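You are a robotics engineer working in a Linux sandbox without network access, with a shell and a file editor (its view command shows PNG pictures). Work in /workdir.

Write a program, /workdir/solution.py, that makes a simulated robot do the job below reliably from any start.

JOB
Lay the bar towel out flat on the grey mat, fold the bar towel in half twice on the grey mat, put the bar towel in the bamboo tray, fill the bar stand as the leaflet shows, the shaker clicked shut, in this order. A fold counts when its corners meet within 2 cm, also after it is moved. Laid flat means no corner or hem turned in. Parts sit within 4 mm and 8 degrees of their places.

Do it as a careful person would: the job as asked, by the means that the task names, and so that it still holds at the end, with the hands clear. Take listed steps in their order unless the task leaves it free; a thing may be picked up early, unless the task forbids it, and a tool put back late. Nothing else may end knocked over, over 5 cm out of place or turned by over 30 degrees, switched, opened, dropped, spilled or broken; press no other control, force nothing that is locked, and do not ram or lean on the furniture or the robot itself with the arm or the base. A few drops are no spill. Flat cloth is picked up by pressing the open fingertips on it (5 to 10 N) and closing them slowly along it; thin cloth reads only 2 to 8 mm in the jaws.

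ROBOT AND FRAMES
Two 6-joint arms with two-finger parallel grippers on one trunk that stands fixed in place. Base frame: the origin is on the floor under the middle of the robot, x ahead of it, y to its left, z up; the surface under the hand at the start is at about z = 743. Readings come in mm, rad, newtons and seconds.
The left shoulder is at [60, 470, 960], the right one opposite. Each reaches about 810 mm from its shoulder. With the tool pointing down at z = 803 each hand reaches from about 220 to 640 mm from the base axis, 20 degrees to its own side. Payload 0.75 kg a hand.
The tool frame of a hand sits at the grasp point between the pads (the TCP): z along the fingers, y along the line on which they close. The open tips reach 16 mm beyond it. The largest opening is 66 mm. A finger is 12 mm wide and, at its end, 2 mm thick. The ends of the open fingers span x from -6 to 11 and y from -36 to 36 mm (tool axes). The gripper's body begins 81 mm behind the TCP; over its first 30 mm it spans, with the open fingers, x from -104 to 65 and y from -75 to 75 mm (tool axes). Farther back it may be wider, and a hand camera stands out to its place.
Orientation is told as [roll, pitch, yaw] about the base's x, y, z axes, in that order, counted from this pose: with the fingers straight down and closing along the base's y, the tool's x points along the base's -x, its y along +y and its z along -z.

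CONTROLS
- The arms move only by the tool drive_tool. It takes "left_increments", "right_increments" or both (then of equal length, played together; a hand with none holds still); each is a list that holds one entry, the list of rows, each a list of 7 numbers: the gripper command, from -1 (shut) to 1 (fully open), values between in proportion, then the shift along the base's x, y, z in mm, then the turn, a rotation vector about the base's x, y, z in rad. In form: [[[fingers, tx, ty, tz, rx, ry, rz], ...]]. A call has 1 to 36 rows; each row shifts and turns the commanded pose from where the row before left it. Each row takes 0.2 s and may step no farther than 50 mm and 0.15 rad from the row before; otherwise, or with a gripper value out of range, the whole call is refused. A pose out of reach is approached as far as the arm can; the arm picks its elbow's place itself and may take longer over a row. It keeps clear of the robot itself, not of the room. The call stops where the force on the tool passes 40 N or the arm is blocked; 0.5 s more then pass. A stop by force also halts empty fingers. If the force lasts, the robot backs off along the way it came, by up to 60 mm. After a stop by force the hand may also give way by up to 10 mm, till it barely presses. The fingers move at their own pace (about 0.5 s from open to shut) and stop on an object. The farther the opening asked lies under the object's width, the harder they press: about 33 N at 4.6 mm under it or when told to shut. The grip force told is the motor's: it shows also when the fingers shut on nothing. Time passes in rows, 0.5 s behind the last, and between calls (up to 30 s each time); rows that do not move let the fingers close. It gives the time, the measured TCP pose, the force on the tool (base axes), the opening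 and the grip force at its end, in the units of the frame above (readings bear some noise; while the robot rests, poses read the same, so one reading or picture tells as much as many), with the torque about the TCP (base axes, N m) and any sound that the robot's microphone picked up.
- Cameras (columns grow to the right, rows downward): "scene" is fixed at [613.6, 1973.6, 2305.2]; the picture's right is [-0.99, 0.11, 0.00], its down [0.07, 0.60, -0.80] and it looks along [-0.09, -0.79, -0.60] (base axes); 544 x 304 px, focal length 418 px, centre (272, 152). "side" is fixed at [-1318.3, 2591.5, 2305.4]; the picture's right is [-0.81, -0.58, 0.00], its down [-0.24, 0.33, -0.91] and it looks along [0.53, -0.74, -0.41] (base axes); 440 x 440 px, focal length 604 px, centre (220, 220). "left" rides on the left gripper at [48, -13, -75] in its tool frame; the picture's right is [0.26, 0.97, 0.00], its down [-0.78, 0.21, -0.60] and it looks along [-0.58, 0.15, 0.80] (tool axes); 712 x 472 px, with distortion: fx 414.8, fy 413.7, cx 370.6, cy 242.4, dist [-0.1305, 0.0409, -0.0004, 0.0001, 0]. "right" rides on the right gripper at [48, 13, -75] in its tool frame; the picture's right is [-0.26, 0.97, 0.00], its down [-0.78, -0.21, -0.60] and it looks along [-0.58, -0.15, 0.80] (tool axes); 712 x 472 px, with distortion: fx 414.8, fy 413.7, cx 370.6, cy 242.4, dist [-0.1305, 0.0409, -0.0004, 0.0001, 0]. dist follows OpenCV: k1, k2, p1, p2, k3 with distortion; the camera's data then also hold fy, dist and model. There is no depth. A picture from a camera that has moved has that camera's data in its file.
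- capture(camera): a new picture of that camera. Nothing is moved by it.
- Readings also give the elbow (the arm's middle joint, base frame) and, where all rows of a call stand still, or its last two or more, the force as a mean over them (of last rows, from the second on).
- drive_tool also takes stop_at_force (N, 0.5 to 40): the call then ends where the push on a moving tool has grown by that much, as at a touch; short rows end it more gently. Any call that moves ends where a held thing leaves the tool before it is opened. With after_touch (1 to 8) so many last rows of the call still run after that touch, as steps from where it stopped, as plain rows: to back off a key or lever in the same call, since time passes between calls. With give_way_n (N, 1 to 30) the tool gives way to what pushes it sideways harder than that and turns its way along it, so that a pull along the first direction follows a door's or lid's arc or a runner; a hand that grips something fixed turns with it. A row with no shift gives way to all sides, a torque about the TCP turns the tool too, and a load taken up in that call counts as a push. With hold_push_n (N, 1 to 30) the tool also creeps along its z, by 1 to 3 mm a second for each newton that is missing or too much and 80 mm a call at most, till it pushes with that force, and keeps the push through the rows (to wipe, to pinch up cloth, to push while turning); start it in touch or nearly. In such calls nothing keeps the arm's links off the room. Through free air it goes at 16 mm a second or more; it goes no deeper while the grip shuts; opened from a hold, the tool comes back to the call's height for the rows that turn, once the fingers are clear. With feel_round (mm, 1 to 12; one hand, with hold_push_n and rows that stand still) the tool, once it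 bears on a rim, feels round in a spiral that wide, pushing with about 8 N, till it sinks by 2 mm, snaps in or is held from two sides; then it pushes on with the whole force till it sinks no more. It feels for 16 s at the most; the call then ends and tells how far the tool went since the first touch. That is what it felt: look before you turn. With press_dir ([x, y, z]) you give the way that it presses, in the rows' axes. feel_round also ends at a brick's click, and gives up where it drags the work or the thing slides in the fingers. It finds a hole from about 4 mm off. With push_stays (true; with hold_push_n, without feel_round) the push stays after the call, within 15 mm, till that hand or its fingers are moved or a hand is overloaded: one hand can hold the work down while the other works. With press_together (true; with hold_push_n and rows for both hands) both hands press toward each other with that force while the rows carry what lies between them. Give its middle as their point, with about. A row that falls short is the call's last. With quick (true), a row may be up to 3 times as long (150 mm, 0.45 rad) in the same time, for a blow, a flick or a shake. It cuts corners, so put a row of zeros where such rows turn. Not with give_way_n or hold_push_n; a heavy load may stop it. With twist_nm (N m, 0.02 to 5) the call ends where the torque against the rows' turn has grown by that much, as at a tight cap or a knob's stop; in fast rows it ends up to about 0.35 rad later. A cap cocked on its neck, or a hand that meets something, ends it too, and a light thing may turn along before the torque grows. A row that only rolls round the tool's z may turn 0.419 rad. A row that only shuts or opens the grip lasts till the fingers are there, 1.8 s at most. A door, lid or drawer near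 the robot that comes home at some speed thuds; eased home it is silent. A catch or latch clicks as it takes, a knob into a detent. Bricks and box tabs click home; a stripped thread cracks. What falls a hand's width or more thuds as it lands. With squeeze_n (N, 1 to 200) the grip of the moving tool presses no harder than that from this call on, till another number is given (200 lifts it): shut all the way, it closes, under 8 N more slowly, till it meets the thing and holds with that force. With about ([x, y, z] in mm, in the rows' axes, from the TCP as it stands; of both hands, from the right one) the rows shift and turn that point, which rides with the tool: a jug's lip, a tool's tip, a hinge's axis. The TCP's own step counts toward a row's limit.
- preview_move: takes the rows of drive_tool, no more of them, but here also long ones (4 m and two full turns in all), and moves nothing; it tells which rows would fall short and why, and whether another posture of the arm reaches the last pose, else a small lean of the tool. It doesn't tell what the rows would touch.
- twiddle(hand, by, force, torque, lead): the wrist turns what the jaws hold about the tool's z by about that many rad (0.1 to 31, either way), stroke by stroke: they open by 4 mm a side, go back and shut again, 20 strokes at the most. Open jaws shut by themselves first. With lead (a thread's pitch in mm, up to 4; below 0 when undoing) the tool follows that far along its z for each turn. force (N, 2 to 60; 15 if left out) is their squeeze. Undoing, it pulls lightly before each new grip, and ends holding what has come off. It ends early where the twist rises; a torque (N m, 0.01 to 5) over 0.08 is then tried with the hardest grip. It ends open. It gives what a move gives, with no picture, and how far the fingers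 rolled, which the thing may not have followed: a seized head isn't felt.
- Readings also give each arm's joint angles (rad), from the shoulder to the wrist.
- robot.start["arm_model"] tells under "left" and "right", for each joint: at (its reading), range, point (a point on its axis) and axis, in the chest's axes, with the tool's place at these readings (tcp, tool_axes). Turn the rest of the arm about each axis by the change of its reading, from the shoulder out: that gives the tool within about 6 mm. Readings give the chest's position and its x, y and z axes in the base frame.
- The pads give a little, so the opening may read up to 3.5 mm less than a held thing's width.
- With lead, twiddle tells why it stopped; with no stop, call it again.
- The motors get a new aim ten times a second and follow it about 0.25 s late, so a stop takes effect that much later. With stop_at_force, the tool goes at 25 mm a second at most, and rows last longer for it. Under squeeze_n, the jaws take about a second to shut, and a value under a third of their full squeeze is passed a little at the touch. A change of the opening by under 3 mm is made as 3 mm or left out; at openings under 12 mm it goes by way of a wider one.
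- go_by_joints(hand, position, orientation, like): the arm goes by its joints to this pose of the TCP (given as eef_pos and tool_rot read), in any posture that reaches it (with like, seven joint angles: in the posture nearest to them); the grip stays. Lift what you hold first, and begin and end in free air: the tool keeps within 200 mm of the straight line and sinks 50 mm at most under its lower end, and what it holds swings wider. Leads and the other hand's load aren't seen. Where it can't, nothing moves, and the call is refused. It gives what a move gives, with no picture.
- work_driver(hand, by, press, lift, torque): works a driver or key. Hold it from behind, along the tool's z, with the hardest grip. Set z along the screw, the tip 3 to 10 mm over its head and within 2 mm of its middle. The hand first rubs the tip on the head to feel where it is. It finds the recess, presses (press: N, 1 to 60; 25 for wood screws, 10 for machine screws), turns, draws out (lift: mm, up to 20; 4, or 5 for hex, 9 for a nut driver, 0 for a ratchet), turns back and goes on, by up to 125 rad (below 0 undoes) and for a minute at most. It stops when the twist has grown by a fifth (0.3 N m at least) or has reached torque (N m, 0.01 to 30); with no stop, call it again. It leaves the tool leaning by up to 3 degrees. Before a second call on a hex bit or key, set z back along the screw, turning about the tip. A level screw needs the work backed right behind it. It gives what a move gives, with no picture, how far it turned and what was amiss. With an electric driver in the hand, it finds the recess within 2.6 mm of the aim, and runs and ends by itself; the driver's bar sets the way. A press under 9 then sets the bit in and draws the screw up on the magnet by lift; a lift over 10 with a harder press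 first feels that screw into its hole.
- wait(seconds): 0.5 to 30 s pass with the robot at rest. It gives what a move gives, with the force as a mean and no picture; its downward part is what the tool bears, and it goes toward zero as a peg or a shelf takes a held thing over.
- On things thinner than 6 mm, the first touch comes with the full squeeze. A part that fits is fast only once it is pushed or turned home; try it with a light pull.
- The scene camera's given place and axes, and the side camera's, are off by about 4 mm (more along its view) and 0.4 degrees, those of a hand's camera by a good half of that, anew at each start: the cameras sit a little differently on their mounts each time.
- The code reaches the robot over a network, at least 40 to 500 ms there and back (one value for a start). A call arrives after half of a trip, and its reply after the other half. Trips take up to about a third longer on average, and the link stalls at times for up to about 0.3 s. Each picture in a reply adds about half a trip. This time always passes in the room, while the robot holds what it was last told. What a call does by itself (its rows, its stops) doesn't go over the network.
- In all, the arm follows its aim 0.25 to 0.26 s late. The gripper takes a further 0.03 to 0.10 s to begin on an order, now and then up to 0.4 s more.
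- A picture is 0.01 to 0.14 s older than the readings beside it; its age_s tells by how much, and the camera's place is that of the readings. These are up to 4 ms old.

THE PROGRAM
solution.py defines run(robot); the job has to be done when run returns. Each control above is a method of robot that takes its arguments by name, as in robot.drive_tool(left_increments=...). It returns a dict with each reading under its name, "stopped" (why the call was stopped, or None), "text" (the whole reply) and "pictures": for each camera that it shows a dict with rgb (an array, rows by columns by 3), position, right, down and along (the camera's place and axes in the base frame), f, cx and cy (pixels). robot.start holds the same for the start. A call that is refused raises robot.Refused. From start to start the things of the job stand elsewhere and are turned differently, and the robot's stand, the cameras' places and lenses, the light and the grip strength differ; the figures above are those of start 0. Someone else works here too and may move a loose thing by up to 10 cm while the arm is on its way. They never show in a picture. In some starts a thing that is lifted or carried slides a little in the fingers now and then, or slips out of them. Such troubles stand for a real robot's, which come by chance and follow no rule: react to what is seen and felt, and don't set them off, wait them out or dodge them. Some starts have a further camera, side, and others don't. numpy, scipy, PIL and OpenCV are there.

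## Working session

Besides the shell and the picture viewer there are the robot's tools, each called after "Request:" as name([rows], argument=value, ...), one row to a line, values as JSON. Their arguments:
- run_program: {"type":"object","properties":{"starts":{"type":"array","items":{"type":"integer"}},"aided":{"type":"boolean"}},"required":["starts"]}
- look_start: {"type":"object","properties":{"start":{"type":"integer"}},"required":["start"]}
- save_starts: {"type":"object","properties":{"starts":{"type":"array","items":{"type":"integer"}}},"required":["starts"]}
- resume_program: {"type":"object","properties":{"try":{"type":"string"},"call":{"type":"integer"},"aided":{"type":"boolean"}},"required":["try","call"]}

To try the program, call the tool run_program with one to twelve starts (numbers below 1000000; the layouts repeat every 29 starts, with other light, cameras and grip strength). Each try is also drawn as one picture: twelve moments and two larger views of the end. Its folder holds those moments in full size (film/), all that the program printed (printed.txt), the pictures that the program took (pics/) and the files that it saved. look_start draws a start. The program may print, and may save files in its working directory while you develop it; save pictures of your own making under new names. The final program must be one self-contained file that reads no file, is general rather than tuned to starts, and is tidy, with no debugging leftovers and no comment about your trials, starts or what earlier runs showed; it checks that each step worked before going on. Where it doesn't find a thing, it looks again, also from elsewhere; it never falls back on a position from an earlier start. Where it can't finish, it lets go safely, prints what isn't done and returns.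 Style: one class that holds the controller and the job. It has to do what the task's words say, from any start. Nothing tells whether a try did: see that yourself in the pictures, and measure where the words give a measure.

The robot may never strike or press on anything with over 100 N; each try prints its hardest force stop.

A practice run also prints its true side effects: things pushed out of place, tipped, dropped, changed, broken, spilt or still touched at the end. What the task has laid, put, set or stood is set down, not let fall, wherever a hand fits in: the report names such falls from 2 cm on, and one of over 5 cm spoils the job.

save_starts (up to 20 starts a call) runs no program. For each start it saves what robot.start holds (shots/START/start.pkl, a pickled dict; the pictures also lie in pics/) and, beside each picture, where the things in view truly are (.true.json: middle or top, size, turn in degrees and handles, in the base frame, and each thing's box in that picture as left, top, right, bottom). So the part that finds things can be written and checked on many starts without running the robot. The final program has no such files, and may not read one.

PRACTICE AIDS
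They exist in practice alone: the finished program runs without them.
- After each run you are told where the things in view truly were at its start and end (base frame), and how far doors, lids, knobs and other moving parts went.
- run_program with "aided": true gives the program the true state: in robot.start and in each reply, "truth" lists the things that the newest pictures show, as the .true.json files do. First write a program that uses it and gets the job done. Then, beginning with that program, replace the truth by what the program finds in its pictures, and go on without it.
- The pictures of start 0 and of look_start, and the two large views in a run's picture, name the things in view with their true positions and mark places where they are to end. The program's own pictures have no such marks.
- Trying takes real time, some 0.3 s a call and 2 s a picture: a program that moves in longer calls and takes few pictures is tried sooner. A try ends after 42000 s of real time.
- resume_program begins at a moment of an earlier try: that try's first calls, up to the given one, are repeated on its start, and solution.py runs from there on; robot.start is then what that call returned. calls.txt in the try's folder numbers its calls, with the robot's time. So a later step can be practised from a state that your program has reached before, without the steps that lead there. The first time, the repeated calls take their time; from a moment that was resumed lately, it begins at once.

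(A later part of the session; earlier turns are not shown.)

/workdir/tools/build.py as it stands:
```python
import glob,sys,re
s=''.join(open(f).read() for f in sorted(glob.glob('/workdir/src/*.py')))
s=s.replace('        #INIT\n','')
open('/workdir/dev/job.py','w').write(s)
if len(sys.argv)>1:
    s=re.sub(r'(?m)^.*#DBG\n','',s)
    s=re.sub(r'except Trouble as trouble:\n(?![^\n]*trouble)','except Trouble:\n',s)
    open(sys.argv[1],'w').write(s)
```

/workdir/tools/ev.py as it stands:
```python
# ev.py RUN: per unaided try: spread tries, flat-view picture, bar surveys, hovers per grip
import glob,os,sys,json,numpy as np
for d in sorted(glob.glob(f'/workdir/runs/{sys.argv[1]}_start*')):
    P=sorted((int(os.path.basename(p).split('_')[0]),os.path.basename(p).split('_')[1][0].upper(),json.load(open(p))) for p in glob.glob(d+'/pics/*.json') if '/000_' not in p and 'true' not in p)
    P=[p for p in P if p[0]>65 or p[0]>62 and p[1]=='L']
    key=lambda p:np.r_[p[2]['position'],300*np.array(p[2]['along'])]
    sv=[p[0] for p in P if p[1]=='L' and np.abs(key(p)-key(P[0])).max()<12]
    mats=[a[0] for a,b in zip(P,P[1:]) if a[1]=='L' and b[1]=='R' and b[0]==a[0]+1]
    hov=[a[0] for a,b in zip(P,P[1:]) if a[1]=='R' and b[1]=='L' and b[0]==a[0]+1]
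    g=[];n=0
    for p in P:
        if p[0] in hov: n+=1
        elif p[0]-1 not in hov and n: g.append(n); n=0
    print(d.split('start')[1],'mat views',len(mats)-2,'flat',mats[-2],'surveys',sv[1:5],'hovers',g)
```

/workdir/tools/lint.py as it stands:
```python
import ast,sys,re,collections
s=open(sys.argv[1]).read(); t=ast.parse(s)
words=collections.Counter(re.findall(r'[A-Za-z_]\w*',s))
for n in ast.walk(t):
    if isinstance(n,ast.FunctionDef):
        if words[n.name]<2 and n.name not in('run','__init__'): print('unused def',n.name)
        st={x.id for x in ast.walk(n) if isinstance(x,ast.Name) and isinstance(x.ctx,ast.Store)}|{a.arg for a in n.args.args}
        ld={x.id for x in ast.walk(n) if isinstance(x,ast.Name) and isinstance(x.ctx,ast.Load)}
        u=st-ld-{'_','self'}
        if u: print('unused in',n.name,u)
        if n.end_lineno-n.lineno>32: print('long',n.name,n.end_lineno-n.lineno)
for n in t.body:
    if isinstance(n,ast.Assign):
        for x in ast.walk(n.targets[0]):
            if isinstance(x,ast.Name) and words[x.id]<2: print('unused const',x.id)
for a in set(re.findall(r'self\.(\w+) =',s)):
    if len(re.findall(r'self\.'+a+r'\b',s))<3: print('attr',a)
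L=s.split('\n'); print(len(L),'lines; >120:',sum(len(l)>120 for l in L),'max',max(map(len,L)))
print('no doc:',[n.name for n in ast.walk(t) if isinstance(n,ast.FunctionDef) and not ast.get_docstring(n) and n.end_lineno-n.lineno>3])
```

Request:
run_program(starts=[3,13,14,19], aided=true)

```text
start 3: the program ran to its end; ended at 1126 s after 445 calls; force stops 0; side effects: bs tin on the floor; picture: runs/139_start3/film.png
truly, at the start (base frame, mm): bar towel middle [665.0, -371.0, 761.0], its own corners [[697.0, -425.0, 742.0], [770.0, -352.0, 757.0], [742.0, -324.0, 757.0], [605.0, -469.0, 741.0]], 20% lying open; grey mat top [456.0, -30.0, 743.0], turned -90.0 degrees; towel tray top [378.0, -436.0, 746.0], turned -92.0 degrees; bamboo bar stand middle [557.0, 428.0, 755.0], turned -5.0 degrees; gold shaker tin middle [366.0, 462.0, 790.0], turned -98.0 degrees; gold jigger middle [291.0, 447.0, 777.0], turned -27.0 degrees; small bitters bottle middle [355.0, 279.0, 785.0], turned -124.0 degrees; wooden muddler middle [297.0, 386.0, 802.0], turned -73.0 degrees; gold strainer dome middle [438.0, 319.0, 764.0], turned -104.0 degrees; gold shaker cap middle [544.0, 309.0, 751.0], turned 163.0 degrees; bamboo tray middle [378.0, -436.0, 751.0], turned -92.0 degrees
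truly, at the end (base frame, mm): bar towel middle [665.0, -371.0, 761.0], its own corners [[697.0, -425.0, 742.0], [770.0, -352.0, 757.0], [742.0, -324.0, 757.0], [605.0, -469.0, 741.0]], 20% lying open; grey mat top [456.0, -30.0, 743.0], turned -90.0 degrees; towel tray top [378.0, -436.0, 746.0], turned -92.0 degrees; bamboo bar stand middle [557.0, 428.0, 755.0], turned -5.0 degrees; gold shaker tin middle [245.0, 603.0, 27.0], turned -148.0 degrees; gold jigger middle [548.0, 429.0, 785.0], turned 79.0 degrees; small bitters bottle middle [602.0, 424.0, 793.0], turned -139.0 degrees; wooden muddler middle [646.0, 418.0, 810.0], turned -105.0 degrees; gold strainer dome middle [438.0, 319.0, 764.0], turned -104.0 degrees; gold shaker cap middle [544.0, 309.0, 751.0], turned 163.0 degrees; leaflet middle [818.0, 262.0, 873.0], turned -87.0 degrees; bamboo tray middle [378.0, -436.0, 751.0], turned -92.0 degrees

start 13: the program ran to its end; ended at 1186 s after 505 calls; force stops 0; side effects: none; picture: runs/139_start13/film.png
truly, at the start (base frame, mm): bar towel middle [665.0, -334.0, 757.0], its own corners [[665.0, -408.0, 741.0], [767.0, -387.0, 762.0], [779.0, -312.0, 741.0], [558.0, -383.0, 741.0]], 22% lying open; grey mat top [456.0, 20.0, 743.0], turned -90.0 degrees; towel tray top [392.0, -389.0, 746.0], turned -89.0 degrees; bamboo bar stand middle [582.0, 377.0, 755.0], turned 119.0 degrees; gold shaker tin middle [398.0, 517.0, 790.0], turned -94.0 degrees; gold jigger middle [259.0, 232.0, 777.0], turned 132.0 degrees; small bitters bottle middle [332.0, 388.0, 785.0], turned -63.0 degrees; wooden muddler middle [344.0, 451.0, 802.0], turned -79.0 degrees; gold strainer dome middle [404.0, 315.0, 764.0], turned 91.0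 degrees; gold shaker cap middle [319.0, 321.0, 751.0], turned 10.0 degrees; bamboo tray middle [392.0, -389.0, 751.0], turned -89.0 degrees
truly, at the end (base frame, mm): bar towel middle [665.0, -334.0, 757.0], its own corners [[665.0, -408.0, 741.0], [767.0, -387.0, 762.0], [779.0, -312.0, 741.0], [558.0, -383.0, 741.0]], 22% lying open; grey mat top [456.0, 20.0, 743.0], turned -90.0 degrees; towel tray top [392.0, -389.0, 746.0], turned -89.0 degrees; bamboo bar stand middle [582.0, 377.0, 755.0], turned 119.0 degrees; gold shaker tin middle [619.0, 311.0, 798.0], turned -82.0 degrees; gold jigger middle [585.0, 370.0, 785.0], turned -168.0 degrees; small bitters bottle middle [561.0, 416.0, 793.0], turned -111.0 degrees; wooden muddler middle [539.0, 456.0, 810.0], turned 29.0 degrees; gold strainer dome middle [404.0, 315.0, 764.0], turned 91.0 degrees; gold shaker cap middle [319.0, 321.0, 751.0], turned 10.0 degrees; bamboo tray middle [392.0, -389.0, 751.0], turned -89.0 degrees; leaflet middle [814.0, 340.0, 873.0], turned -85.0 degrees

start 14: the program ran to its end; ended at 1231 s after 521 calls; force stops 0; side effects: none; picture: runs/139_start14/film.png
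truly, at the start (base frame, mm): bar towel middle [628.0, -347.0, 762.0], its own corners [[639.0, -411.0, 741.0], [727.0, -353.0, 750.0], [697.0, -271.0, 741.0], [576.0, -418.0, 741.0]], 19% lying open; grey mat top [456.0, -30.0, 743.0], turned -90.0 degrees; towel tray top [386.0, -458.0, 746.0], turned -92.0 degrees; bamboo bar stand middle [602.0, 329.0, 755.0], turned 58.0 degrees; gold shaker tin middle [352.0, 472.0, 790.0], turned 76.0 degrees; gold jigger middle [411.0, 286.0, 777.0], turned -90.0 degrees; small bitters bottle middle [337.0, 249.0, 785.0], turned -60.0 degrees; wooden muddler middle [358.0, 394.0, 802.0], turned -81.0 degrees; gold strainer dome middle [453.0, 393.0, 764.0], turned 74.0 degrees; gold shaker cap middle [294.0, 359.0, 751.0], turned 117.0 degrees; bamboo tray middle [386.0, -458.0, 751.0], turned -92.0 degrees
truly, at the end (base frame, mm): bar towel middle [628.0, -347.0, 762.0], its own corners [[639.0, -411.0, 741.0], [727.0, -353.0, 750.0], [697.0, -271.0, 741.0], [576.0, -418.0, 741.0]], 19% lying open; grey mat top [456.0, -30.0, 743.0], turned -90.0 degrees; towel tray top [386.0, -458.0, 746.0], turned -92.0 degrees; bamboo bar stand middle [603.0, 330.0, 755.0], turned 59.0 degrees; gold shaker tin middle [565.0, 268.0, 798.0], turned -155.0 degrees; gold jigger middle [599.0, 323.0, 785.0], turned -76.0 degrees; small bitters bottle middle [626.0, 367.0, 793.0], turned -37.0 degrees; wooden muddler middle [648.0, 407.0, 810.0], turned -40.0 degrees; gold strainer dome middle [451.0, 388.0, 764.0], turned 75.0 degrees; gold shaker cap middle [294.0, 359.0, 751.0], turned 117.0 degrees; leaflet middle [813.0, 223.0, 873.0], turned -91.0 degrees; bamboo tray middle [386.0, -458.0, 751.0], turned -92.0 degrees

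start 19: the program ran to its end; ended at 970 s after 482 calls; force stops 0; side effects: none; picture: runs/139_start19/film.png
truly, at the start (base frame, mm): bar towel middle [646.0, -349.0, 764.0], its own corners [[657.0, -407.0, 744.0], [748.0, -371.0, 746.0], [688.0, -294.0, 768.0], [567.0, -416.0, 741.0]], 17% lying open; grey mat top [456.0, -30.0, 743.0], turned -90.0 degrees; towel tray top [398.0, -415.0, 746.0], turned -88.0 degrees; bamboo bar stand middle [569.0, 314.0, 755.0], turned 117.0 degrees; gold shaker tin middle [406.0, 412.0, 790.0], turned 36.0 degrees; gold jigger middle [331.0, 254.0, 777.0], turned 169.0 degrees; small bitters bottle middle [531.0, 510.0, 785.0], turned -176.0 degrees; wooden muddler middle [314.0, 373.0, 802.0], turned -67.0 degrees; gold strainer dome middle [424.0, 258.0, 764.0], turned -106.0 degrees; gold shaker cap middle [333.0, 317.0, 751.0], turned -151.0 degrees; bamboo tray middle [398.0, -415.0, 751.0], turned -88.0 degrees
truly, at the end (base frame, mm): bar towel middle [646.0, -349.0, 764.0], its own corners [[657.0, -407.0, 744.0], [748.0, -371.0, 746.0], [688.0, -294.0, 768.0], [567.0, -416.0, 741.0]], 17% lying open; grey mat top [456.0, -30.0, 743.0], turned -90.0 degrees; towel tray top [398.0, -415.0, 746.0], turned -88.0 degrees; bamboo bar stand middle [570.0, 313.0, 755.0], turned 117.0 degrees; gold shaker tin middle [603.0, 247.0, 798.0], turned -28.0 degrees; gold jigger middle [572.0, 306.0, 785.0], turned -70.0 degrees; small bitters bottle middle [550.0, 353.0, 793.0], turned -116.0 degrees; wooden muddler middle [529.0, 392.0, 810.0], turned -73.0 degrees; gold strainer dome middle [424.0, 258.0, 764.0], turned -106.0 degrees; gold shaker cap middle [333.0, 317.0, 751.0], turned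 -151.0 degrees; bamboo tray middle [398.0, -415.0, 751.0], turned -88.0 degrees; leaflet middle [775.0, 223.0, 873.0], turned -91.0 degrees
```

```bash
cd /workdir; cat dev/top2.py | head -30; grep -vE "lower|side|held" runs/139_start3/out.txt | awk '/MARK cal/,/plan jigger/' | cut -c1-140 | head -24; grep -hE "raising|Trouble" runs/139_start1*/out.txt | cut -c1-70 | head -24
```

```text
import sys; sys.path.insert(0,'/workdir/dev')
from topple import *
def main(b):
    b.calibrate(); b.survey_bar(); b.mark('cal'); r=np.random.default_rng(b.start_no+runno())
    G=dict(GRIPS)
    for name in ['tin','jigger','bottle','muddler']:
        order=b.seated+[name]; GRIPS.clear(); GRIPS.update({n:G[n] for n in order+list(G)})
        try: topple(b,name,r)
        except Trouble as e: b.say('T',e); b.release_part()
        for k in range(2):
            missing=b.survey_bar(); b.mark('seen'+name); truth_of(b,name)
            if b.tr(name)['centre'][2]<700 or name in missing: b.parts.pop(name); break
            try:
                if b.fallen: b.raise_part(name)
                b.move_part(name); b.say('SEATED',name); break
            except Trouble as e: b.say('Trouble:',e,b.now['stopped']); b.release_part()
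run=go(main)
[62] MARK cal t 105.5
[62] plan tin 35.5 [ 0.  0. 12.]
[62] plan tin 35.5 [0. 0. 0.]
[62] plan tin 35.5 [ 0.  0. 12.]
[64] check tin [0.7 0.1 0. ] 0.94 [ 0.3 -0.5  0. ] 0
[73] grip 56.5 55.38
[78] TOPPLED tin [347.6 539.2 740. ] 111.0
[87] fallen tin [109.5 165.1 764.5] [100.   -1.4  -0.4] 0.5 0.32
[87] bar {'stand': 76, 'tin': 50, 'dome': 88, 'cap': 79, 'jigger': 68, 'bottle': 78, 'muddler': 60}
[95] fallen tin [197.5 598.2 764.5] [-87.4 -48.6   0.2] 0.66 0.28
[95] bar {'stand': 82, 'tin': 66, 'dome': 86, 'cap': 81, 'jigger': 66, 'bottle': 83, 'muddler': 65}
[95] MARK seentin t 223.3
[95]    T tin {'centre': [245.0, 603.0, 27.0], 'size': [58.0, 58.0, 100.0], 'yaw': -148.0, 'tilt': 87, 'foot_top_z': [-12.0, 66.0]}
[95] plan jigger 33.95 [  0. 276. 294.]
[105] raising tin 27.16 68.0 [-44.1 -25.8 270.   64.2]
[208] raising jigger 29.11 69.0 [-98.4 -31.5  10.   58.5]
[330] raising bottle 28.78 81.0 [109.1 -43.  290.   47. ]
[438] raising muddler 29.2 111.0 [104.2 -37.2   0.   52.8]
[95] raising tin 28.77 68.0 [109.8 -48.7 330.   41.3]
[196] raising jigger 23.25 69.0 [ 67. -43. 350.  47.]
[321] Trouble: the bottle is not where it should be None
[342] raising bottle 25.18 81.0 [ 34.1  20.1 220.  -69.9]
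[452] raising muddler 29.13 111.0 [104.1 -43.  340.   47. ]
[97] raising tin 28.45 68.0 [ 80.2 -37.2   0.   52.8]
[199] raising jigger 28.58 69.0 [-120.6  -37.2    0.    52.8]
[303] raising bottle 29.36 81.0 [ 99.5 -43.  290.   47. ]
[414] raising muddler 28.97 111.0 [ 90.8 -37.2 350.   52.8]
```

```bash
cd /workdir && python3 tools/build.py solution.py && cp solution.py fallback_140.py && python3 tools/lint.py solution.py; wc -l solution.py; diff <(cat fallback_135.py) solution.py
```

```text
long fit_arms 33
long fit_edges 36
attr dice
2134 lines; >120: 0 max 120
no doc: ['__init__', 'read_arm', 'place_view', 'arm_angles', 'adopt', 'misses', 'merit', 'merit']
2133 solution.py
10a11
> from itertools import product
353,354c354,356
< def grip_width(name):
<     return 2 * np.interp(GRIPS[name][0] + 3, *PROFILES[name].T)
---
> def grip_width(name, height=None):
>     """How wide a part is at its usual grip, or at another height."""
>     return 2 * np.interp((height or GRIPS[name][0]) + 3, *PROFILES[name].T)
1583c1585
<         return self.fit_edges(views, model, foot, [20, 20, rise], [name])
---
>         return self.fit_edges(views, model, foot, [20, 20, rise], [name], min(20 * len(views), 60))
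1708c1710
<             if not missing:
---
>             if not (missing or self.fallen):
1763c1765
<     def grip_room(self, name, place, heading, lean):
---
>     def grip_room(self, name, place, heading, lean, height=None):
1765c1767,1768
<         hand = placed(grip_pose(name, place, heading, lean), hand_shape(min(grip_width(name) + 16, FULL_OPENING)))
---
>         opening = min(grip_width(name, height) + 16, FULL_OPENING)
>         hand = placed(grip_pose(name, place, heading, lean), hand_shape(opening))
1784c1787
<     def grip_merit(self, name, place, heading, lean):
---
>     def grip_merit(self, name, place, heading, lean, height=None):
1793c1796
<         room = self.grip_room(name, place, heading, lean)
---
>         room = self.grip_room(name, place, heading, lean, height)
1813,1814c1816,1817
<     def plan_raising(self, name, start, goal):
<         """Heading and lean of a grip on a fallen part, and of that grip at a goal, with the part tipped upright.
---
>     def plan_raising(self, name, place):
>         """A grip on a fallen part: its height on the part, its heading and lean, and these once the part is upright.
1816c1819
<         Where no such grip has room, the part stays on its side and is only turned to suit the next try.
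---
>         Where no such grip has room, the part is brought to the place on its side, turned to suit the next try.
1818c1821
<         def merit(grip, heading, lean):
---
>         def merit(grip, heading, lean, height):
1824c1827
<             return self.grip_merit(name, grip - GRIPS[name][0] * UP, heading, lean) - 4 * lean ** 2
---
>             return self.grip_merit(name, grip - GRIPS[name][0] * UP, heading, lean, height) - 4 * lean ** 2
1827,1833c1830,1838
<         plans = []
<         for way in (1, -1):
<             for lean in np.arange(-0.85, 0.9, 0.1):
<                 taking, tipped = (bearing(-way * self.fallen[1][:, 2]), lean), lean - way * np.pi / 2
<                 ends = [(merit(goal, heading, tipped), heading, tipped) for heading in np.radians(range(0, 360, 10))]
<                 best, *leaving = max(ends + [(-5, self.outward("left", goal) + np.pi / 2, lean)])
<                 plans.append((merit(start, *taking) + best, taking, leaving))
---
>         # The heavy tin would swing round in a grip at its rim.
>         top, plans = GRIPS[name][0] - 26 * (name == "tin"), []
>         for way, lean in product((1, -1), np.arange(-0.85, 0.9, 0.1)):
>             taking, tipped = (bearing(-way * self.fallen[1][:, 2]), lean), lean - way * np.pi / 2
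>             lying = -5, self.outward("left", place) + np.pi / 2, lean
>             upright = max((merit(place + top * UP, heading, tipped, top), heading, tipped)
>                           for heading in np.radians(range(0, 360, 10)))
>             for height, (best, *leaving) in zip(np.linspace(top, 15, 3), (max(upright, lying), lying, lying)):
>                 plans.append((merit(placed(self.fallen, height * UP), *taking, height) + best, height, taking, leaving))
1904c1909
<     def grip_part(self, name, grip, rotation):
---
>     def grip_part(self, name, grip, rotation, width):
1907c1912
<         self.opening["left"] = grip_width(name) + 16
---
>         self.opening["left"] = width + 16
1913,1914c1918,1919
<             self.set_fingers(["left"], grip_width(name) - 10, 5)
<             if self.gap("left") < grip_width(name) + 5:
---
>             self.set_fingers(["left"], width - 10, 5)
>             if self.gap("left") < width + 5:
1916,1917c1921,1922
<             self.set_fingers(["left"], grip_width(name) + 16, 2)
<         if abs(self.gap("left") - grip_width(name)) > 5:
---
>             self.set_fingers(["left"], width + 16, 2)
>         if abs(self.gap("left") - width) > 5:
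1924c1929
<         self.grip_part(name, self.parts[name] + height * UP, attitude(heading, lean))
---
>         self.grip_part(name, self.parts[name] + height * UP, attitude(heading, lean), grip_width(name))
2023,2025c2028,2029
<         # The heavy tin would swing round in a grip at its rim.
<         grip, place = (GRIPS[name][0] - 26 * (name == "tin")) * UP, self.mat + [0, 140, 0]
<         taking, leaving = self.plan_raising(name, placed(self.fallen, grip), place + grip)
---
>         place = self.mat + [0, 140, 0]
>         height, taking, leaving = self.plan_raising(name, place)
2029c2033
<         self.grip_part(name, placed(part, grip), attitude(*taking))
---
>         self.grip_part(name, placed(part, height * UP), attitude(*taking), grip_width(name, height))
2034c2038
<         goal = place + (grip if upright else PROFILES[name][0, 1] * UP)
---
>         goal = place + (height if upright else PROFILES[name][0, 1]) * UP
```

Request:
run_program(starts=[327,328,329,330,331,332,333,334,335,336,348,349])

```text
start 327: the program ran to its end; ended at 1022 s after 680 calls; force stops 0; side effects: none; picture: runs/140_start327/film.png
truly, at the start (base frame, mm): bar towel middle [627.0, -422.0, 761.0], its own corners [[629.0, -484.0, 741.0], [732.0, -465.0, 750.0], [615.0, -340.0, 744.0], [592.0, -467.0, 741.0]], 18% lying open; grey mat top [456.0, -30.0, 743.0], turned -90.0 degrees; towel tray top [404.0, -452.0, 746.0], turned -91.0 degrees; bamboo bar stand middle [592.0, 238.0, 755.0], turned -8.0 degrees; gold shaker tin middle [385.0, 305.0, 790.0], turned -3.0 degrees; gold jigger middle [288.0, 280.0, 777.0], turned 5.0 degrees; small bitters bottle middle [445.0, 404.0, 785.0], turned -172.0 degrees; wooden muddler middle [355.0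, 376.0, 802.0], turned -86.0 degrees; gold strainer dome middle [325.0, 478.0, 764.0], turned 13.0 degrees; gold shaker cap middle [478.0, 338.0, 751.0], turned 125.0 degrees; bamboo tray middle [404.0, -452.0, 751.0], turned -91.0 degrees
truly, at the end (base frame, mm): bar towel middle [410.0, -449.0, 750.0], its own corners [[469.0, -357.0, 747.0], [455.0, -372.0, 749.0], [477.0, -373.0, 765.0], [471.0, -355.0, 748.0]], 26% lying open; grey mat top [456.0, -30.0, 743.0], turned -90.0 degrees; towel tray top [404.0, -452.0, 746.0], turned -91.0 degrees; bamboo bar stand middle [589.0, 239.0, 755.0], turned -8.0 degrees; gold shaker tin middle [516.0, 248.0, 798.0], turned 10.0 degrees; gold jigger middle [582.0, 240.0, 785.0], turned -149.0 degrees; small bitters bottle middle [633.0, 232.0, 793.0], turned -5.0 degrees; wooden muddler middle [678.0, 227.0, 810.0], turned -104.0 degrees; gold strainer dome middle [516.0, 248.0, 865.0], turned 29.0 degrees; gold shaker cap middle [516.0, 248.0, 887.0], turned 115.0 degrees; bamboo tray middle [404.0, -452.0, 751.0], turned -91.0 degrees

start 328: the program ran to its end; ended at 744 s after 452 calls; force stops 0; side effects: none; picture: runs/140_start328/film.png
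truly, at the start (base frame, mm): bar towel middle [655.0, -443.0, 762.0], its own corners [[687.0, -516.0, 741.0], [755.0, -463.0, 749.0], [722.0, -380.0, 741.0], [576.0, -517.0, 741.0]], 20% lying open; grey mat top [456.0, -30.0, 743.0], turned -90.0 degrees; towel tray top [390.0, -433.0, 746.0], turned -93.0 degrees; bamboo bar stand middle [623.0, 327.0, 755.0], turned -71.0 degrees; gold shaker tin middle [477.0, 483.0, 790.0], turned 171.0 degrees; gold jigger middle [407.0, 300.0, 777.0], turned -139.0 degrees; small bitters bottle middle [298.0, 330.0, 785.0], turned -141.0 degrees; wooden muddler middle [306.0, 410.0, 802.0], turned -61.0 degrees; gold strainer dome middle [427.0, 388.0, 764.0], turned 90.0 degrees; gold shaker cap middle [484.0, 257.0, 751.0], turned 93.0 degrees; bamboo tray middle [390.0, -433.0, 751.0], turned -93.0 degrees
truly, at the end (base frame, mm): bar towel middle [388.0, -453.0, 750.0], its own corners [[450.0, -361.0, 748.0], [451.0, -363.0, 747.0], [448.0, -362.0, 753.0], [450.0, -361.0, 750.0]], 26% lying open; grey mat top [456.0, -30.0, 743.0], turned -90.0 degrees; towel tray top [390.0, -437.0, 746.0], turned -92.0 degrees; bamboo bar stand middle [623.0, 327.0, 755.0], turned -71.0 degrees; gold shaker tin middle [600.0, 397.0, 798.0], turned 165.0 degrees; gold jigger middle [620.0, 336.0, 785.0], turned -12.0 degrees; small bitters bottle middle [638.0, 286.0, 793.0], turned -69.0 degrees; wooden muddler middle [653.0, 244.0, 810.0], turned -85.0 degrees; gold strainer dome middle [600.0, 397.0, 865.0], turned 97.0 degrees; gold shaker cap middle [600.0, 397.0, 887.0], turned 38.0 degrees; bamboo tray middle [390.0, -437.0, 751.0], turned -92.0 degrees

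start 329: the program ran to its end; ended at 683 s after 419 calls; force stops 0; side effects: none; picture: runs/140_start329/film.png
truly, at the start (base frame, mm): bar towel middle [662.0, -362.0, 759.0], its own corners [[685.0, -411.0, 743.0], [769.0, -362.0, 745.0], [746.0, -364.0, 790.0], [574.0, -445.0, 741.0]], 21% lying open; grey mat top [456.0, -30.0, 743.0], turned -90.0 degrees; towel tray top [392.0, -456.0, 746.0], turned -84.0 degrees; bamboo bar stand middle [593.0, 341.0, 755.0], turned -101.0 degrees; gold shaker tin middle [478.0, 426.0, 790.0], turned -110.0 degrees; gold jigger middle [294.0, 503.0, 777.0], turned 93.0 degrees; small bitters bottle middle [360.0, 346.0, 785.0], turned 105.0 degrees; wooden muddler middle [344.0, 284.0, 802.0], turned -74.0 degrees; gold strainer dome middle [440.0, 265.0, 764.0], turned 35.0 degrees; gold shaker cap middle [333.0, 210.0, 751.0], turned 11.0 degrees; bamboo tray middle [392.0, -456.0, 751.0], turned -84.0 degrees
truly, at the end (base frame, mm): bar towel middle [394.0, -467.0, 750.0], its own corners [[446.0, -370.0, 749.0], [446.0, -371.0, 747.0], [441.0, -368.0, 752.0], [438.0, -362.0, 748.0]], 27% lying open; grey mat top [456.0, -30.0, 743.0], turned -90.0 degrees; towel tray top [391.0, -461.0, 746.0], turned -84.0 degrees; bamboo bar stand middle [593.0, 341.0, 755.0], turned -101.0 degrees; gold shaker tin middle [609.0, 414.0, 798.0], turned -109.0 degrees; gold jigger middle [596.0, 349.0, 785.0], turned 165.0 degrees; small bitters bottle middle [585.0, 299.0, 793.0], turned -102.0 degrees; wooden muddler middle [577.0, 253.0, 810.0], turned -129.0 degrees; gold strainer dome middle [609.0, 414.0, 865.0], turned 90.0 degrees; gold shaker cap middle [609.0, 414.0, 887.0], turned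 -30.0 degrees; bamboo tray middle [391.0, -461.0, 751.0], turned -84.0 degrees

start 330: the program ran to its end; ended at 686 s after 429 calls; force stops 0; side effects: none; picture: runs/140_start330/film.png
truly, at the start (base frame, mm): bar towel middle [650.0, -357.0, 762.0], its own corners [[675.0, -433.0, 741.0], [757.0, -393.0, 748.0], [674.0, -303.0, 741.0], [595.0, -428.0, 741.0]], 18% lying open; grey mat top [456.0, -30.0, 743.0], turned -90.0 degrees; towel tray top [388.0, -423.0, 746.0], turned -95.0 degrees; bamboo bar stand middle [594.0, 351.0, 755.0], turned -60.0 degrees; gold shaker tin middle [416.0, 327.0, 790.0], turned 157.0 degrees; gold jigger middle [312.0, 456.0, 777.0], turned 147.0 degrees; small bitters bottle middle [401.0, 407.0, 785.0], turned -33.0 degrees; wooden muddler middle [285.0, 332.0, 802.0], turned -114.0 degrees; gold strainer dome middle [419.0, 497.0, 764.0], turned 111.0 degrees; gold shaker cap middle [416.0, 228.0, 751.0], turned -117.0 degrees; bamboo tray middle [388.0, -423.0, 751.0], turned -95.0 degrees
truly, at the end (base frame, mm): bar towel middle [385.0, -431.0, 750.0], its own corners [[460.0, -350.0, 748.0], [461.0, -352.0, 747.0], [457.0, -347.0, 752.0], [457.0, -345.0, 749.0]], 26% lying open; grey mat top [456.0, -30.0, 743.0], turned -90.0 degrees; towel tray top [388.0, -423.0, 746.0], turned -95.0 degrees; bamboo bar stand middle [594.0, 351.0, 755.0], turned -60.0 degrees; gold shaker tin middle [559.0, 415.0, 798.0], turned 175.0 degrees; gold jigger middle [592.0, 359.0, 785.0], turned -97.0 degrees; small bitters bottle middle [617.0, 313.0, 793.0], turned -60.0 degrees; wooden muddler middle [638.0, 275.0, 810.0], turned -137.0 degrees; gold strainer dome middle [559.0, 415.0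, 865.0], turned 98.0 degrees; gold shaker cap middle [559.0, 415.0, 887.0], turned -85.0 degrees; bamboo tray middle [388.0, -423.0, 751.0], turned -95.0 degrees

start 331: the program ran to its end; ended at 811 s after 478 calls; force stops 0; side effects: none; picture: runs/140_start331/film.png
truly, at the start (base frame, mm): bar towel middle [618.0, -342.0, 762.0], its own corners [[626.0, -412.0, 741.0], [721.0, -370.0, 745.0], [711.0, -289.0, 757.0], [519.0, -365.0, 741.0]], 18% lying open; grey mat top [406.0, 20.0, 743.0], turned -90.0 degrees; towel tray top [343.0, -411.0, 746.0], turned -89.0 degrees; bamboo bar stand middle [589.0, 363.0, 755.0], turned -87.0 degrees; gold shaker tin middle [474.0, 308.0, 790.0], turned -176.0 degrees; gold jigger middle [275.0, 578.0, 777.0], turned 95.0 degrees; small bitters bottle middle [359.0, 334.0, 785.0], turned 52.0 degrees; wooden muddler middle [289.0, 446.0, 802.0], turned -124.0 degrees; gold strainer dome middle [389.0, 466.0, 764.0], turned 32.0 degrees; gold shaker cap middle [304.0, 512.0, 751.0], turned -111.0 degrees; bamboo tray middle [343.0, -411.0, 751.0], turned -89.0 degrees; leaflet middle [772.0, 330.0, 873.0], turned -88.0 degrees
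truly, at the end (base frame, mm): bar towel middle [351.0, -411.0, 749.0], its own corners [[419.0, -324.0, 752.0], [420.0, -320.0, 750.0], [417.0, -324.0, 749.0], [417.0, -325.0, 747.0]], 26% lying open; grey mat top [406.0, 20.0, 743.0], turned -90.0 degrees; towel tray top [343.0, -412.0, 746.0], turned -89.0 degrees; bamboo bar stand middle [589.0, 363.0, 755.0], turned -87.0 degrees; gold shaker tin middle [587.0, 437.0, 798.0], turned -163.0 degrees; gold jigger middle [591.0, 371.0, 785.0], turned 162.0 degrees; small bitters bottle middle [593.0, 319.0, 793.0], turned -84.0 degrees; wooden muddler middle [593.0, 274.0, 810.0], turned 178.0 degrees; gold strainer dome middle [587.0, 437.0, 865.0], turned 63.0 degrees; gold shaker cap middle [587.0, 437.0, 887.0], turned -53.0 degrees; bamboo tray middle [343.0, -412.0, 751.0], turned -89.0 degrees

start 332: the program ran to its end; ended at 1064 s after 506 calls; force stops 0; side effects: none; picture: runs/140_start332/film.png
truly, at the start (base frame, mm): bar towel middle [665.0, -334.0, 757.0], its own corners [[665.0, -408.0, 741.0], [767.0, -387.0, 762.0], [779.0, -312.0, 741.0], [558.0, -383.0, 741.0]], 22% lying open; grey mat top [456.0, 20.0, 743.0], turned -90.0 degrees; towel tray top [392.0, -389.0, 746.0], turned -89.0 degrees; bamboo bar stand middle [582.0, 377.0, 755.0], turned 119.0 degrees; gold shaker tin middle [398.0, 517.0, 790.0], turned -94.0 degrees; gold jigger middle [259.0, 232.0, 777.0], turned 132.0 degrees; small bitters bottle middle [332.0, 388.0, 785.0], turned -63.0 degrees; wooden muddler middle [344.0, 451.0, 802.0], turned -79.0 degrees; gold strainer dome middle [404.0, 315.0, 764.0], turned 91.0 degrees; gold shaker cap middle [319.0, 321.0, 751.0], turned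 10.0 degrees
truly, at the end (base frame, mm): bar towel middle [390.0, -402.0, 750.0], its own corners [[451.0, -312.0, 748.0], [453.0, -315.0, 747.0], [457.0, -313.0, 750.0], [458.0, -316.0, 748.0]], 26% lying open; grey mat top [456.0, 20.0, 743.0], turned -90.0 degrees; towel tray top [392.0, -389.0, 746.0], turned -89.0 degrees; bamboo bar stand middle [582.0, 377.0, 755.0], turned 119.0 degrees; gold shaker tin middle [619.0, 312.0, 798.0], turned -143.0 degrees; gold jigger middle [587.0, 370.0, 785.0], turned 120.0 degrees; small bitters bottle middle [562.0, 416.0, 793.0], turned 118.0 degrees; wooden muddler middle [540.0, 454.0, 810.0], turned -133.0 degrees; gold strainer dome middle [619.0, 312.0, 865.0], turned 66.0 degrees; gold shaker cap middle [619.0, 312.0, 887.0], turned -113.0 degrees; bamboo tray middle [392.0, -389.0, 751.0], turned -89.0 degrees

start 333: the program ran to its end; ended at 1491 s after 833 calls; force stops 0; side effects: none; picture: runs/140_start333/film.png
truly, at the start (base frame, mm): bar towel middle [628.0, -347.0, 762.0], its own corners [[639.0, -411.0, 741.0], [727.0, -353.0, 750.0], [697.0, -271.0, 741.0], [576.0, -418.0, 741.0]], 19% lying open; grey mat top [456.0, -30.0, 743.0], turned -90.0 degrees; towel tray top [386.0, -458.0, 746.0], turned -92.0 degrees; bamboo bar stand middle [602.0, 329.0, 755.0], turned 58.0 degrees; gold shaker tin middle [352.0, 472.0, 790.0], turned 76.0 degrees; gold jigger middle [411.0, 286.0, 777.0], turned -90.0 degrees; small bitters bottle middle [337.0, 249.0, 785.0], turned -60.0 degrees; wooden muddler middle [358.0, 394.0, 802.0], turned -81.0 degrees; gold strainer dome middle [453.0, 393.0, 764.0], turned 74.0 degrees; gold shaker cap middle [294.0, 359.0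, 751.0], turned 117.0 degrees; bamboo tray middle [386.0, -458.0, 751.0], turned -92.0 degrees
truly, at the end (base frame, mm): bar towel middle [392.0, -454.0, 750.0], its own corners [[457.0, -361.0, 751.0], [455.0, -375.0, 758.0], [460.0, -371.0, 747.0], [459.0, -372.0, 755.0]], 26% lying open; grey mat top [456.0, -30.0, 743.0], turned -90.0 degrees; towel tray top [386.0, -458.0, 746.0], turned -92.0 degrees; bamboo bar stand middle [603.0, 329.0, 755.0], turned 58.0 degrees; gold shaker tin middle [565.0, 266.0, 798.0], turned -9.0 degrees; gold jigger middle [599.0, 321.0, 785.0], turned -158.0 degrees; small bitters bottle middle [627.0, 366.0, 793.0], turned 56.0 degrees; wooden muddler middle [650.0, 405.0, 810.0], turned -56.0 degrees; gold strainer dome middle [565.0, 266.0, 865.0], turned 98.0 degrees; gold shaker cap middle [565.0, 266.0, 887.0], turned 105.0 degrees; bamboo tray middle [386.0, -458.0, 751.0], turned -92.0 degrees

start 334: the program ran to its end; ended at 716 s after 446 calls; force stops 0; side effects: none; picture: runs/140_start334/film.png
truly, at the start (base frame, mm): bar towel middle [577.0, -488.0, 761.0], its own corners [[611.0, -560.0, 741.0], [681.0, -503.0, 741.0], [658.0, -450.0, 742.0], [511.0, -578.0, 741.0]], 20% lying open; grey mat top [406.0, -80.0, 743.0], turned -90.0 degrees; towel tray top [356.0, -472.0, 746.0], turned -91.0 degrees; bamboo bar stand middle [551.0, 321.0, 755.0], turned -87.0 degrees; gold shaker tin middle [409.0, 382.0, 790.0], turned -158.0 degrees; gold jigger middle [336.0, 318.0, 777.0], turned 172.0 degrees; small bitters bottle middle [276.0, 428.0, 785.0], turned -103.0 degrees; wooden muddler middle [407.0, 236.0, 802.0], turned -87.0 degrees; gold strainer dome middle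 [340.0, 218.0, 764.0], turned 91.0 degrees; gold shaker cap middle [236.0, 205.0, 751.0], turned -177.0 degrees; bamboo tray middle [356.0, -472.0, 751.0], turned -91.0 degrees
truly, at the end (base frame, mm): bar towel middle [358.0, -476.0, 749.0], its own corners [[424.0, -388.0, 749.0], [424.0, -388.0, 747.0], [426.0, -392.0, 752.0], [426.0, -388.0, 750.0]], 26% lying open; grey mat top [406.0, -80.0, 743.0], turned -90.0 degrees; towel tray top [356.0, -475.0, 746.0], turned -91.0 degrees; bamboo bar stand middle [552.0, 320.0, 755.0], turned -87.0 degrees; gold shaker tin middle [549.0, 394.0, 798.0], turned -164.0 degrees; gold jigger middle [551.0, 329.0, 785.0], turned -54.0 degrees; small bitters bottle middle [554.0, 276.0, 793.0], turned -87.0 degrees; wooden muddler middle [558.0, 231.0, 810.0], turned -129.0 degrees; gold strainer dome middle [549.0, 394.0, 865.0], turned 72.0 degrees; gold shaker cap middle [549.0, 394.0, 887.0], turned 7.0 degrees; bamboo tray middle [356.0, -475.0, 751.0], turned -91.0 degrees

start 335: the program ran to its end; ended at 712 s after 417 calls; force stops 0; side effects: none; picture: runs/140_start335/film.png
truly, at the start (base frame, mm): bar towel middle [637.0, -445.0, 764.0], its own corners [[690.0, -508.0, 741.0], [737.0, -447.0, 741.0], [686.0, -374.0, 741.0], [603.0, -541.0, 741.0]], 20% lying open; grey mat top [456.0, -30.0, 743.0], turned -90.0 degrees; towel tray top [396.0, -410.0, 746.0], turned -88.0 degrees; bamboo bar stand middle [570.0, 348.0, 755.0], turned -85.0 degrees; gold shaker tin middle [422.0, 498.0, 790.0], turned 27.0 degrees; gold jigger middle [288.0, 229.0, 777.0], turned 23.0 degrees; small bitters bottle middle [410.0, 276.0, 785.0], turned -48.0 degrees; wooden muddler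 middle [383.0, 361.0, 802.0], turned -112.0 degrees; gold strainer dome middle [305.0, 320.0, 764.0], turned -143.0 degrees; gold shaker cap middle [438.0, 417.0, 751.0], turned 154.0 degrees; bamboo tray middle [396.0, -410.0, 751.0], turned -88.0 degrees
truly, at the end (base frame, mm): bar towel middle [392.0, -416.0, 749.0], its own corners [[448.0, -321.0, 749.0], [448.0, -322.0, 747.0], [449.0, -323.0, 752.0], [449.0, -321.0, 750.0]], 26% lying open; grey mat top [456.0, -30.0, 743.0], turned -90.0 degrees; towel tray top [396.0, -411.0, 746.0], turned -88.0 degrees; bamboo bar stand middle [570.0, 348.0, 755.0], turned -85.0 degrees; gold shaker tin middle [563.0, 421.0, 798.0], turned 15.0 degrees; gold jigger middle [570.0, 357.0, 785.0], turned 167.0 degrees; small bitters bottle middle [574.0, 304.0, 793.0], turned -86.0 degrees; wooden muddler middle [577.0, 259.0, 810.0], turned -178.0 degrees; gold strainer dome middle [563.0, 421.0, 865.0], turned -144.0 degrees; gold shaker cap middle [563.0, 421.0, 887.0], turned -119.0 degrees; bamboo tray middle [396.0, -411.0, 751.0], turned -88.0 degrees

start 336: the program ran to its end; ended at 686 s after 420 calls; force stops 0; side effects: none; picture: runs/140_start336/film.png
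truly, at the start (base frame, mm): bar towel middle [609.0, -342.0, 760.0], its own corners [[611.0, -411.0, 742.0], [710.0, -365.0, 766.0], [672.0, -256.0, 741.0], [541.0, -413.0, 741.0]], 20% lying open; grey mat top [406.0, -30.0, 743.0], turned -90.0 degrees; towel tray top [338.0, -458.0, 746.0], turned -87.0 degrees; bamboo bar stand middle [532.0, 350.0, 755.0], turned -72.0 degrees; gold shaker tin middle [287.0, 490.0, 790.0], turned 93.0 degrees; gold jigger middle [262.0, 321.0, 777.0], turned -91.0 degrees; small bitters bottle middle [359.0, 367.0, 785.0], turned -136.0 degrees; wooden muddler middle [225.0, 385.0, 802.0], turned -88.0 degrees; gold strainer dome middle [379.0, 497.0, 764.0], turned -46.0 degrees; gold shaker cap middle [394.0, 255.0, 751.0], turned 43.0 degrees
truly, at the end (base frame, mm): bar towel middle [345.0, -471.0, 750.0], its own corners [[408.0, -382.0, 748.0], [407.0, -380.0, 747.0], [405.0, -381.0, 755.0], [405.0, -375.0, 749.0]], 26% lying open; grey mat top [406.0, -30.0, 743.0], turned -90.0 degrees; towel tray top [338.0, -458.0, 746.0], turned -87.0 degrees; bamboo bar stand middle [533.0, 350.0, 755.0], turned -72.0 degrees; gold shaker tin middle [510.0, 421.0, 798.0], turned 80.0 degrees; gold jigger middle [530.0, 359.0, 785.0], turned 53.0 degrees; small bitters bottle middle [547.0, 308.0, 793.0], turned -72.0 degrees; wooden muddler middle [560.0, 265.0, 810.0], turned -130.0 degrees; gold strainer dome middle [510.0, 421.0, 865.0], turned -58.0 degrees; gold shaker cap middle [510.0, 421.0, 887.0], turned 67.0 degrees; bamboo tray middle [338.0, -458.0, 751.0], turned -87.0 degrees

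start 348: the program ran to its end; ended at 2286 s after 1228 calls; force stops 0; side effects: none; picture: runs/140_start348/film.png
truly, at the start (base frame, mm): bar towel middle [674.0, -397.0, 763.0], its own corners [[721.0, -451.0, 752.0], [776.0, -385.0, 743.0], [745.0, -347.0, 758.0], [612.0, -490.0, 741.0]], 19% lying open; grey mat top [456.0, -30.0, 743.0], turned -90.0 degrees; towel tray top [392.0, -413.0, 746.0], turned -86.0 degrees; bamboo bar stand middle [597.0, 416.0, 755.0], turned 65.0 degrees; gold shaker tin middle [389.0, 514.0, 790.0], turned -4.0 degrees; gold jigger middle [357.0, 265.0, 777.0], turned -46.0 degrees; small bitters bottle middle [382.0, 429.0, 785.0], turned 95.0 degrees; wooden muddler middle [327.0, 443.0, 802.0], turned -121.0 degrees; gold strainer dome middle [447.0, 260.0, 764.0], turned -162.0 degrees; gold shaker cap middle [418.0, 361.0, 751.0], turned 12.0 degrees; bamboo tray middle [392.0, -413.0, 751.0], turned -86.0 degrees
truly, at the end (base frame, mm): bar towel middle [392.0, -408.0, 751.0], its own corners [[444.0, -310.0, 747.0], [448.0, -317.0, 752.0], [462.0, -311.0, 749.0], [436.0, -325.0, 757.0]], 28% lying open; grey mat top [456.0, -30.0, 743.0], turned -90.0 degrees; towel tray top [392.0, -413.0, 746.0], turned -86.0 degrees; bamboo bar stand middle [597.0, 416.0, 755.0], turned 65.0 degrees; gold shaker tin middle [566.0, 350.0, 798.0], turned -16.0 degrees; gold jigger middle [594.0, 408.0, 785.0], turned -113.0 degrees; small bitters bottle middle [616.0, 455.0, 793.0], turned 66.0 degrees; wooden muddler middle [635.0, 497.0, 810.0], turned -74.0 degrees; gold strainer dome middle [566.0, 350.0, 865.0], turned -144.0 degrees; bamboo tray middle [392.0, -413.0, 751.0], turned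 -86.0 degrees

start 349: the program ran to its end; ended at 750 s after 446 calls; force stops 0; side effects: none; picture: runs/140_start349/film.png
truly, at the start (base frame, mm): bar towel middle [650.0, -393.0, 761.0], its own corners [[687.0, -448.0, 741.0], [747.0, -376.0, 745.0], [728.0, -349.0, 749.0], [567.0, -476.0, 741.0]], 19% lying open; grey mat top [456.0, -30.0, 743.0], turned -90.0 degrees; towel tray top [389.0, -443.0, 746.0], turned -94.0 degrees; bamboo bar stand middle [540.0, 317.0, 755.0], turned -4.0 degrees; gold shaker tin middle [551.0, 453.0, 790.0], turned -63.0 degrees; gold jigger middle [271.0, 284.0, 777.0], turned -27.0 degrees; small bitters bottle middle [371.0, 284.0, 785.0], turned 106.0 degrees; wooden muddler middle [351.0, 413.0, 802.0], turned -104.0 degrees; gold strainer dome middle [380.0, 490.0, 764.0], turned -163.0 degrees; gold shaker cap middle [298.0, 353.0, 751.0], turned 153.0 degrees; bamboo tray middle [389.0, -443.0, 751.0], turned -94.0 degrees; leaflet middle [771.0, 246.0, 873.0], turned -91.0 degrees
truly, at the end (base frame, mm): bar towel middle [389.0, -444.0, 750.0], its own corners [[454.0, -352.0, 749.0], [453.0, -353.0, 747.0], [459.0, -364.0, 752.0], [450.0, -349.0, 750.0]], 27% lying open; grey mat top [456.0, -30.0, 743.0], turned -90.0 degrees; towel tray top [389.0, -444.0, 746.0], turned -93.0 degrees; bamboo bar stand middle [540.0, 317.0, 755.0], turned -4.0 degrees; gold shaker tin middle [467.0, 322.0, 798.0], turned -79.0 degrees; gold jigger middle [532.0, 318.0, 785.0], turned -160.0 degrees; small bitters bottle middle [585.0, 313.0, 793.0], turned -4.0 degrees; wooden muddler middle [629.0, 310.0, 810.0], turned -98.0 degrees; gold strainer dome middle [467.0, 322.0, 865.0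], turned -97.0 degrees; gold shaker cap middle [467.0, 322.0, 887.0], turned -141.0 degrees; bamboo tray middle [389.0, -444.0, 751.0], turned -93.0 degrees
```

```bash
cd /workdir && python3 tools/ev.py 140; for s in 327 348 333; do echo == $s; cat runs/140_start$s/printed.txt | tail -20; done
```

```text
327 mat views 3 flat 179 surveys [264, 330, 573] hovers [1, 1, 1, 10, 2, 2, 1]
328 mat views 1 flat 168 surveys [243] hovers [1, 1, 1, 1, 1, 1]
329 mat views 1 flat 135 surveys [212] hovers [1, 1, 1, 1, 1, 1]
330 mat views 1 flat 138 surveys [216] hovers [1, 1, 1, 1, 1, 1]
331 mat views 3 flat 193 surveys [268] hovers [1, 1, 1, 1, 1, 1]
332 mat views 3 flat 230 surveys [] hovers [1, 1, 1, 1, 1, 1]
333 mat views 12 flat 578 surveys [648] hovers [1, 1, 1, 1, 1, 1]
334 mat views 1 flat 141 surveys [217, 240] hovers [1, 1, 1, 1, 1, 1]
335 mat views 1 flat 136 surveys [212] hovers [1, 1, 1, 1, 1, 1]
336 mat views 1 flat 134 surveys [211] hovers [1, 1, 1, 1, 1, 1]
348 mat views 21 flat 980 surveys [1051] hovers [1, 1, 1, 1, 1, 1]
349 mat views 1 flat 165 surveys [241] hovers [1, 1, 1, 1, 1, 1]
== 327
== 348
== 333
```

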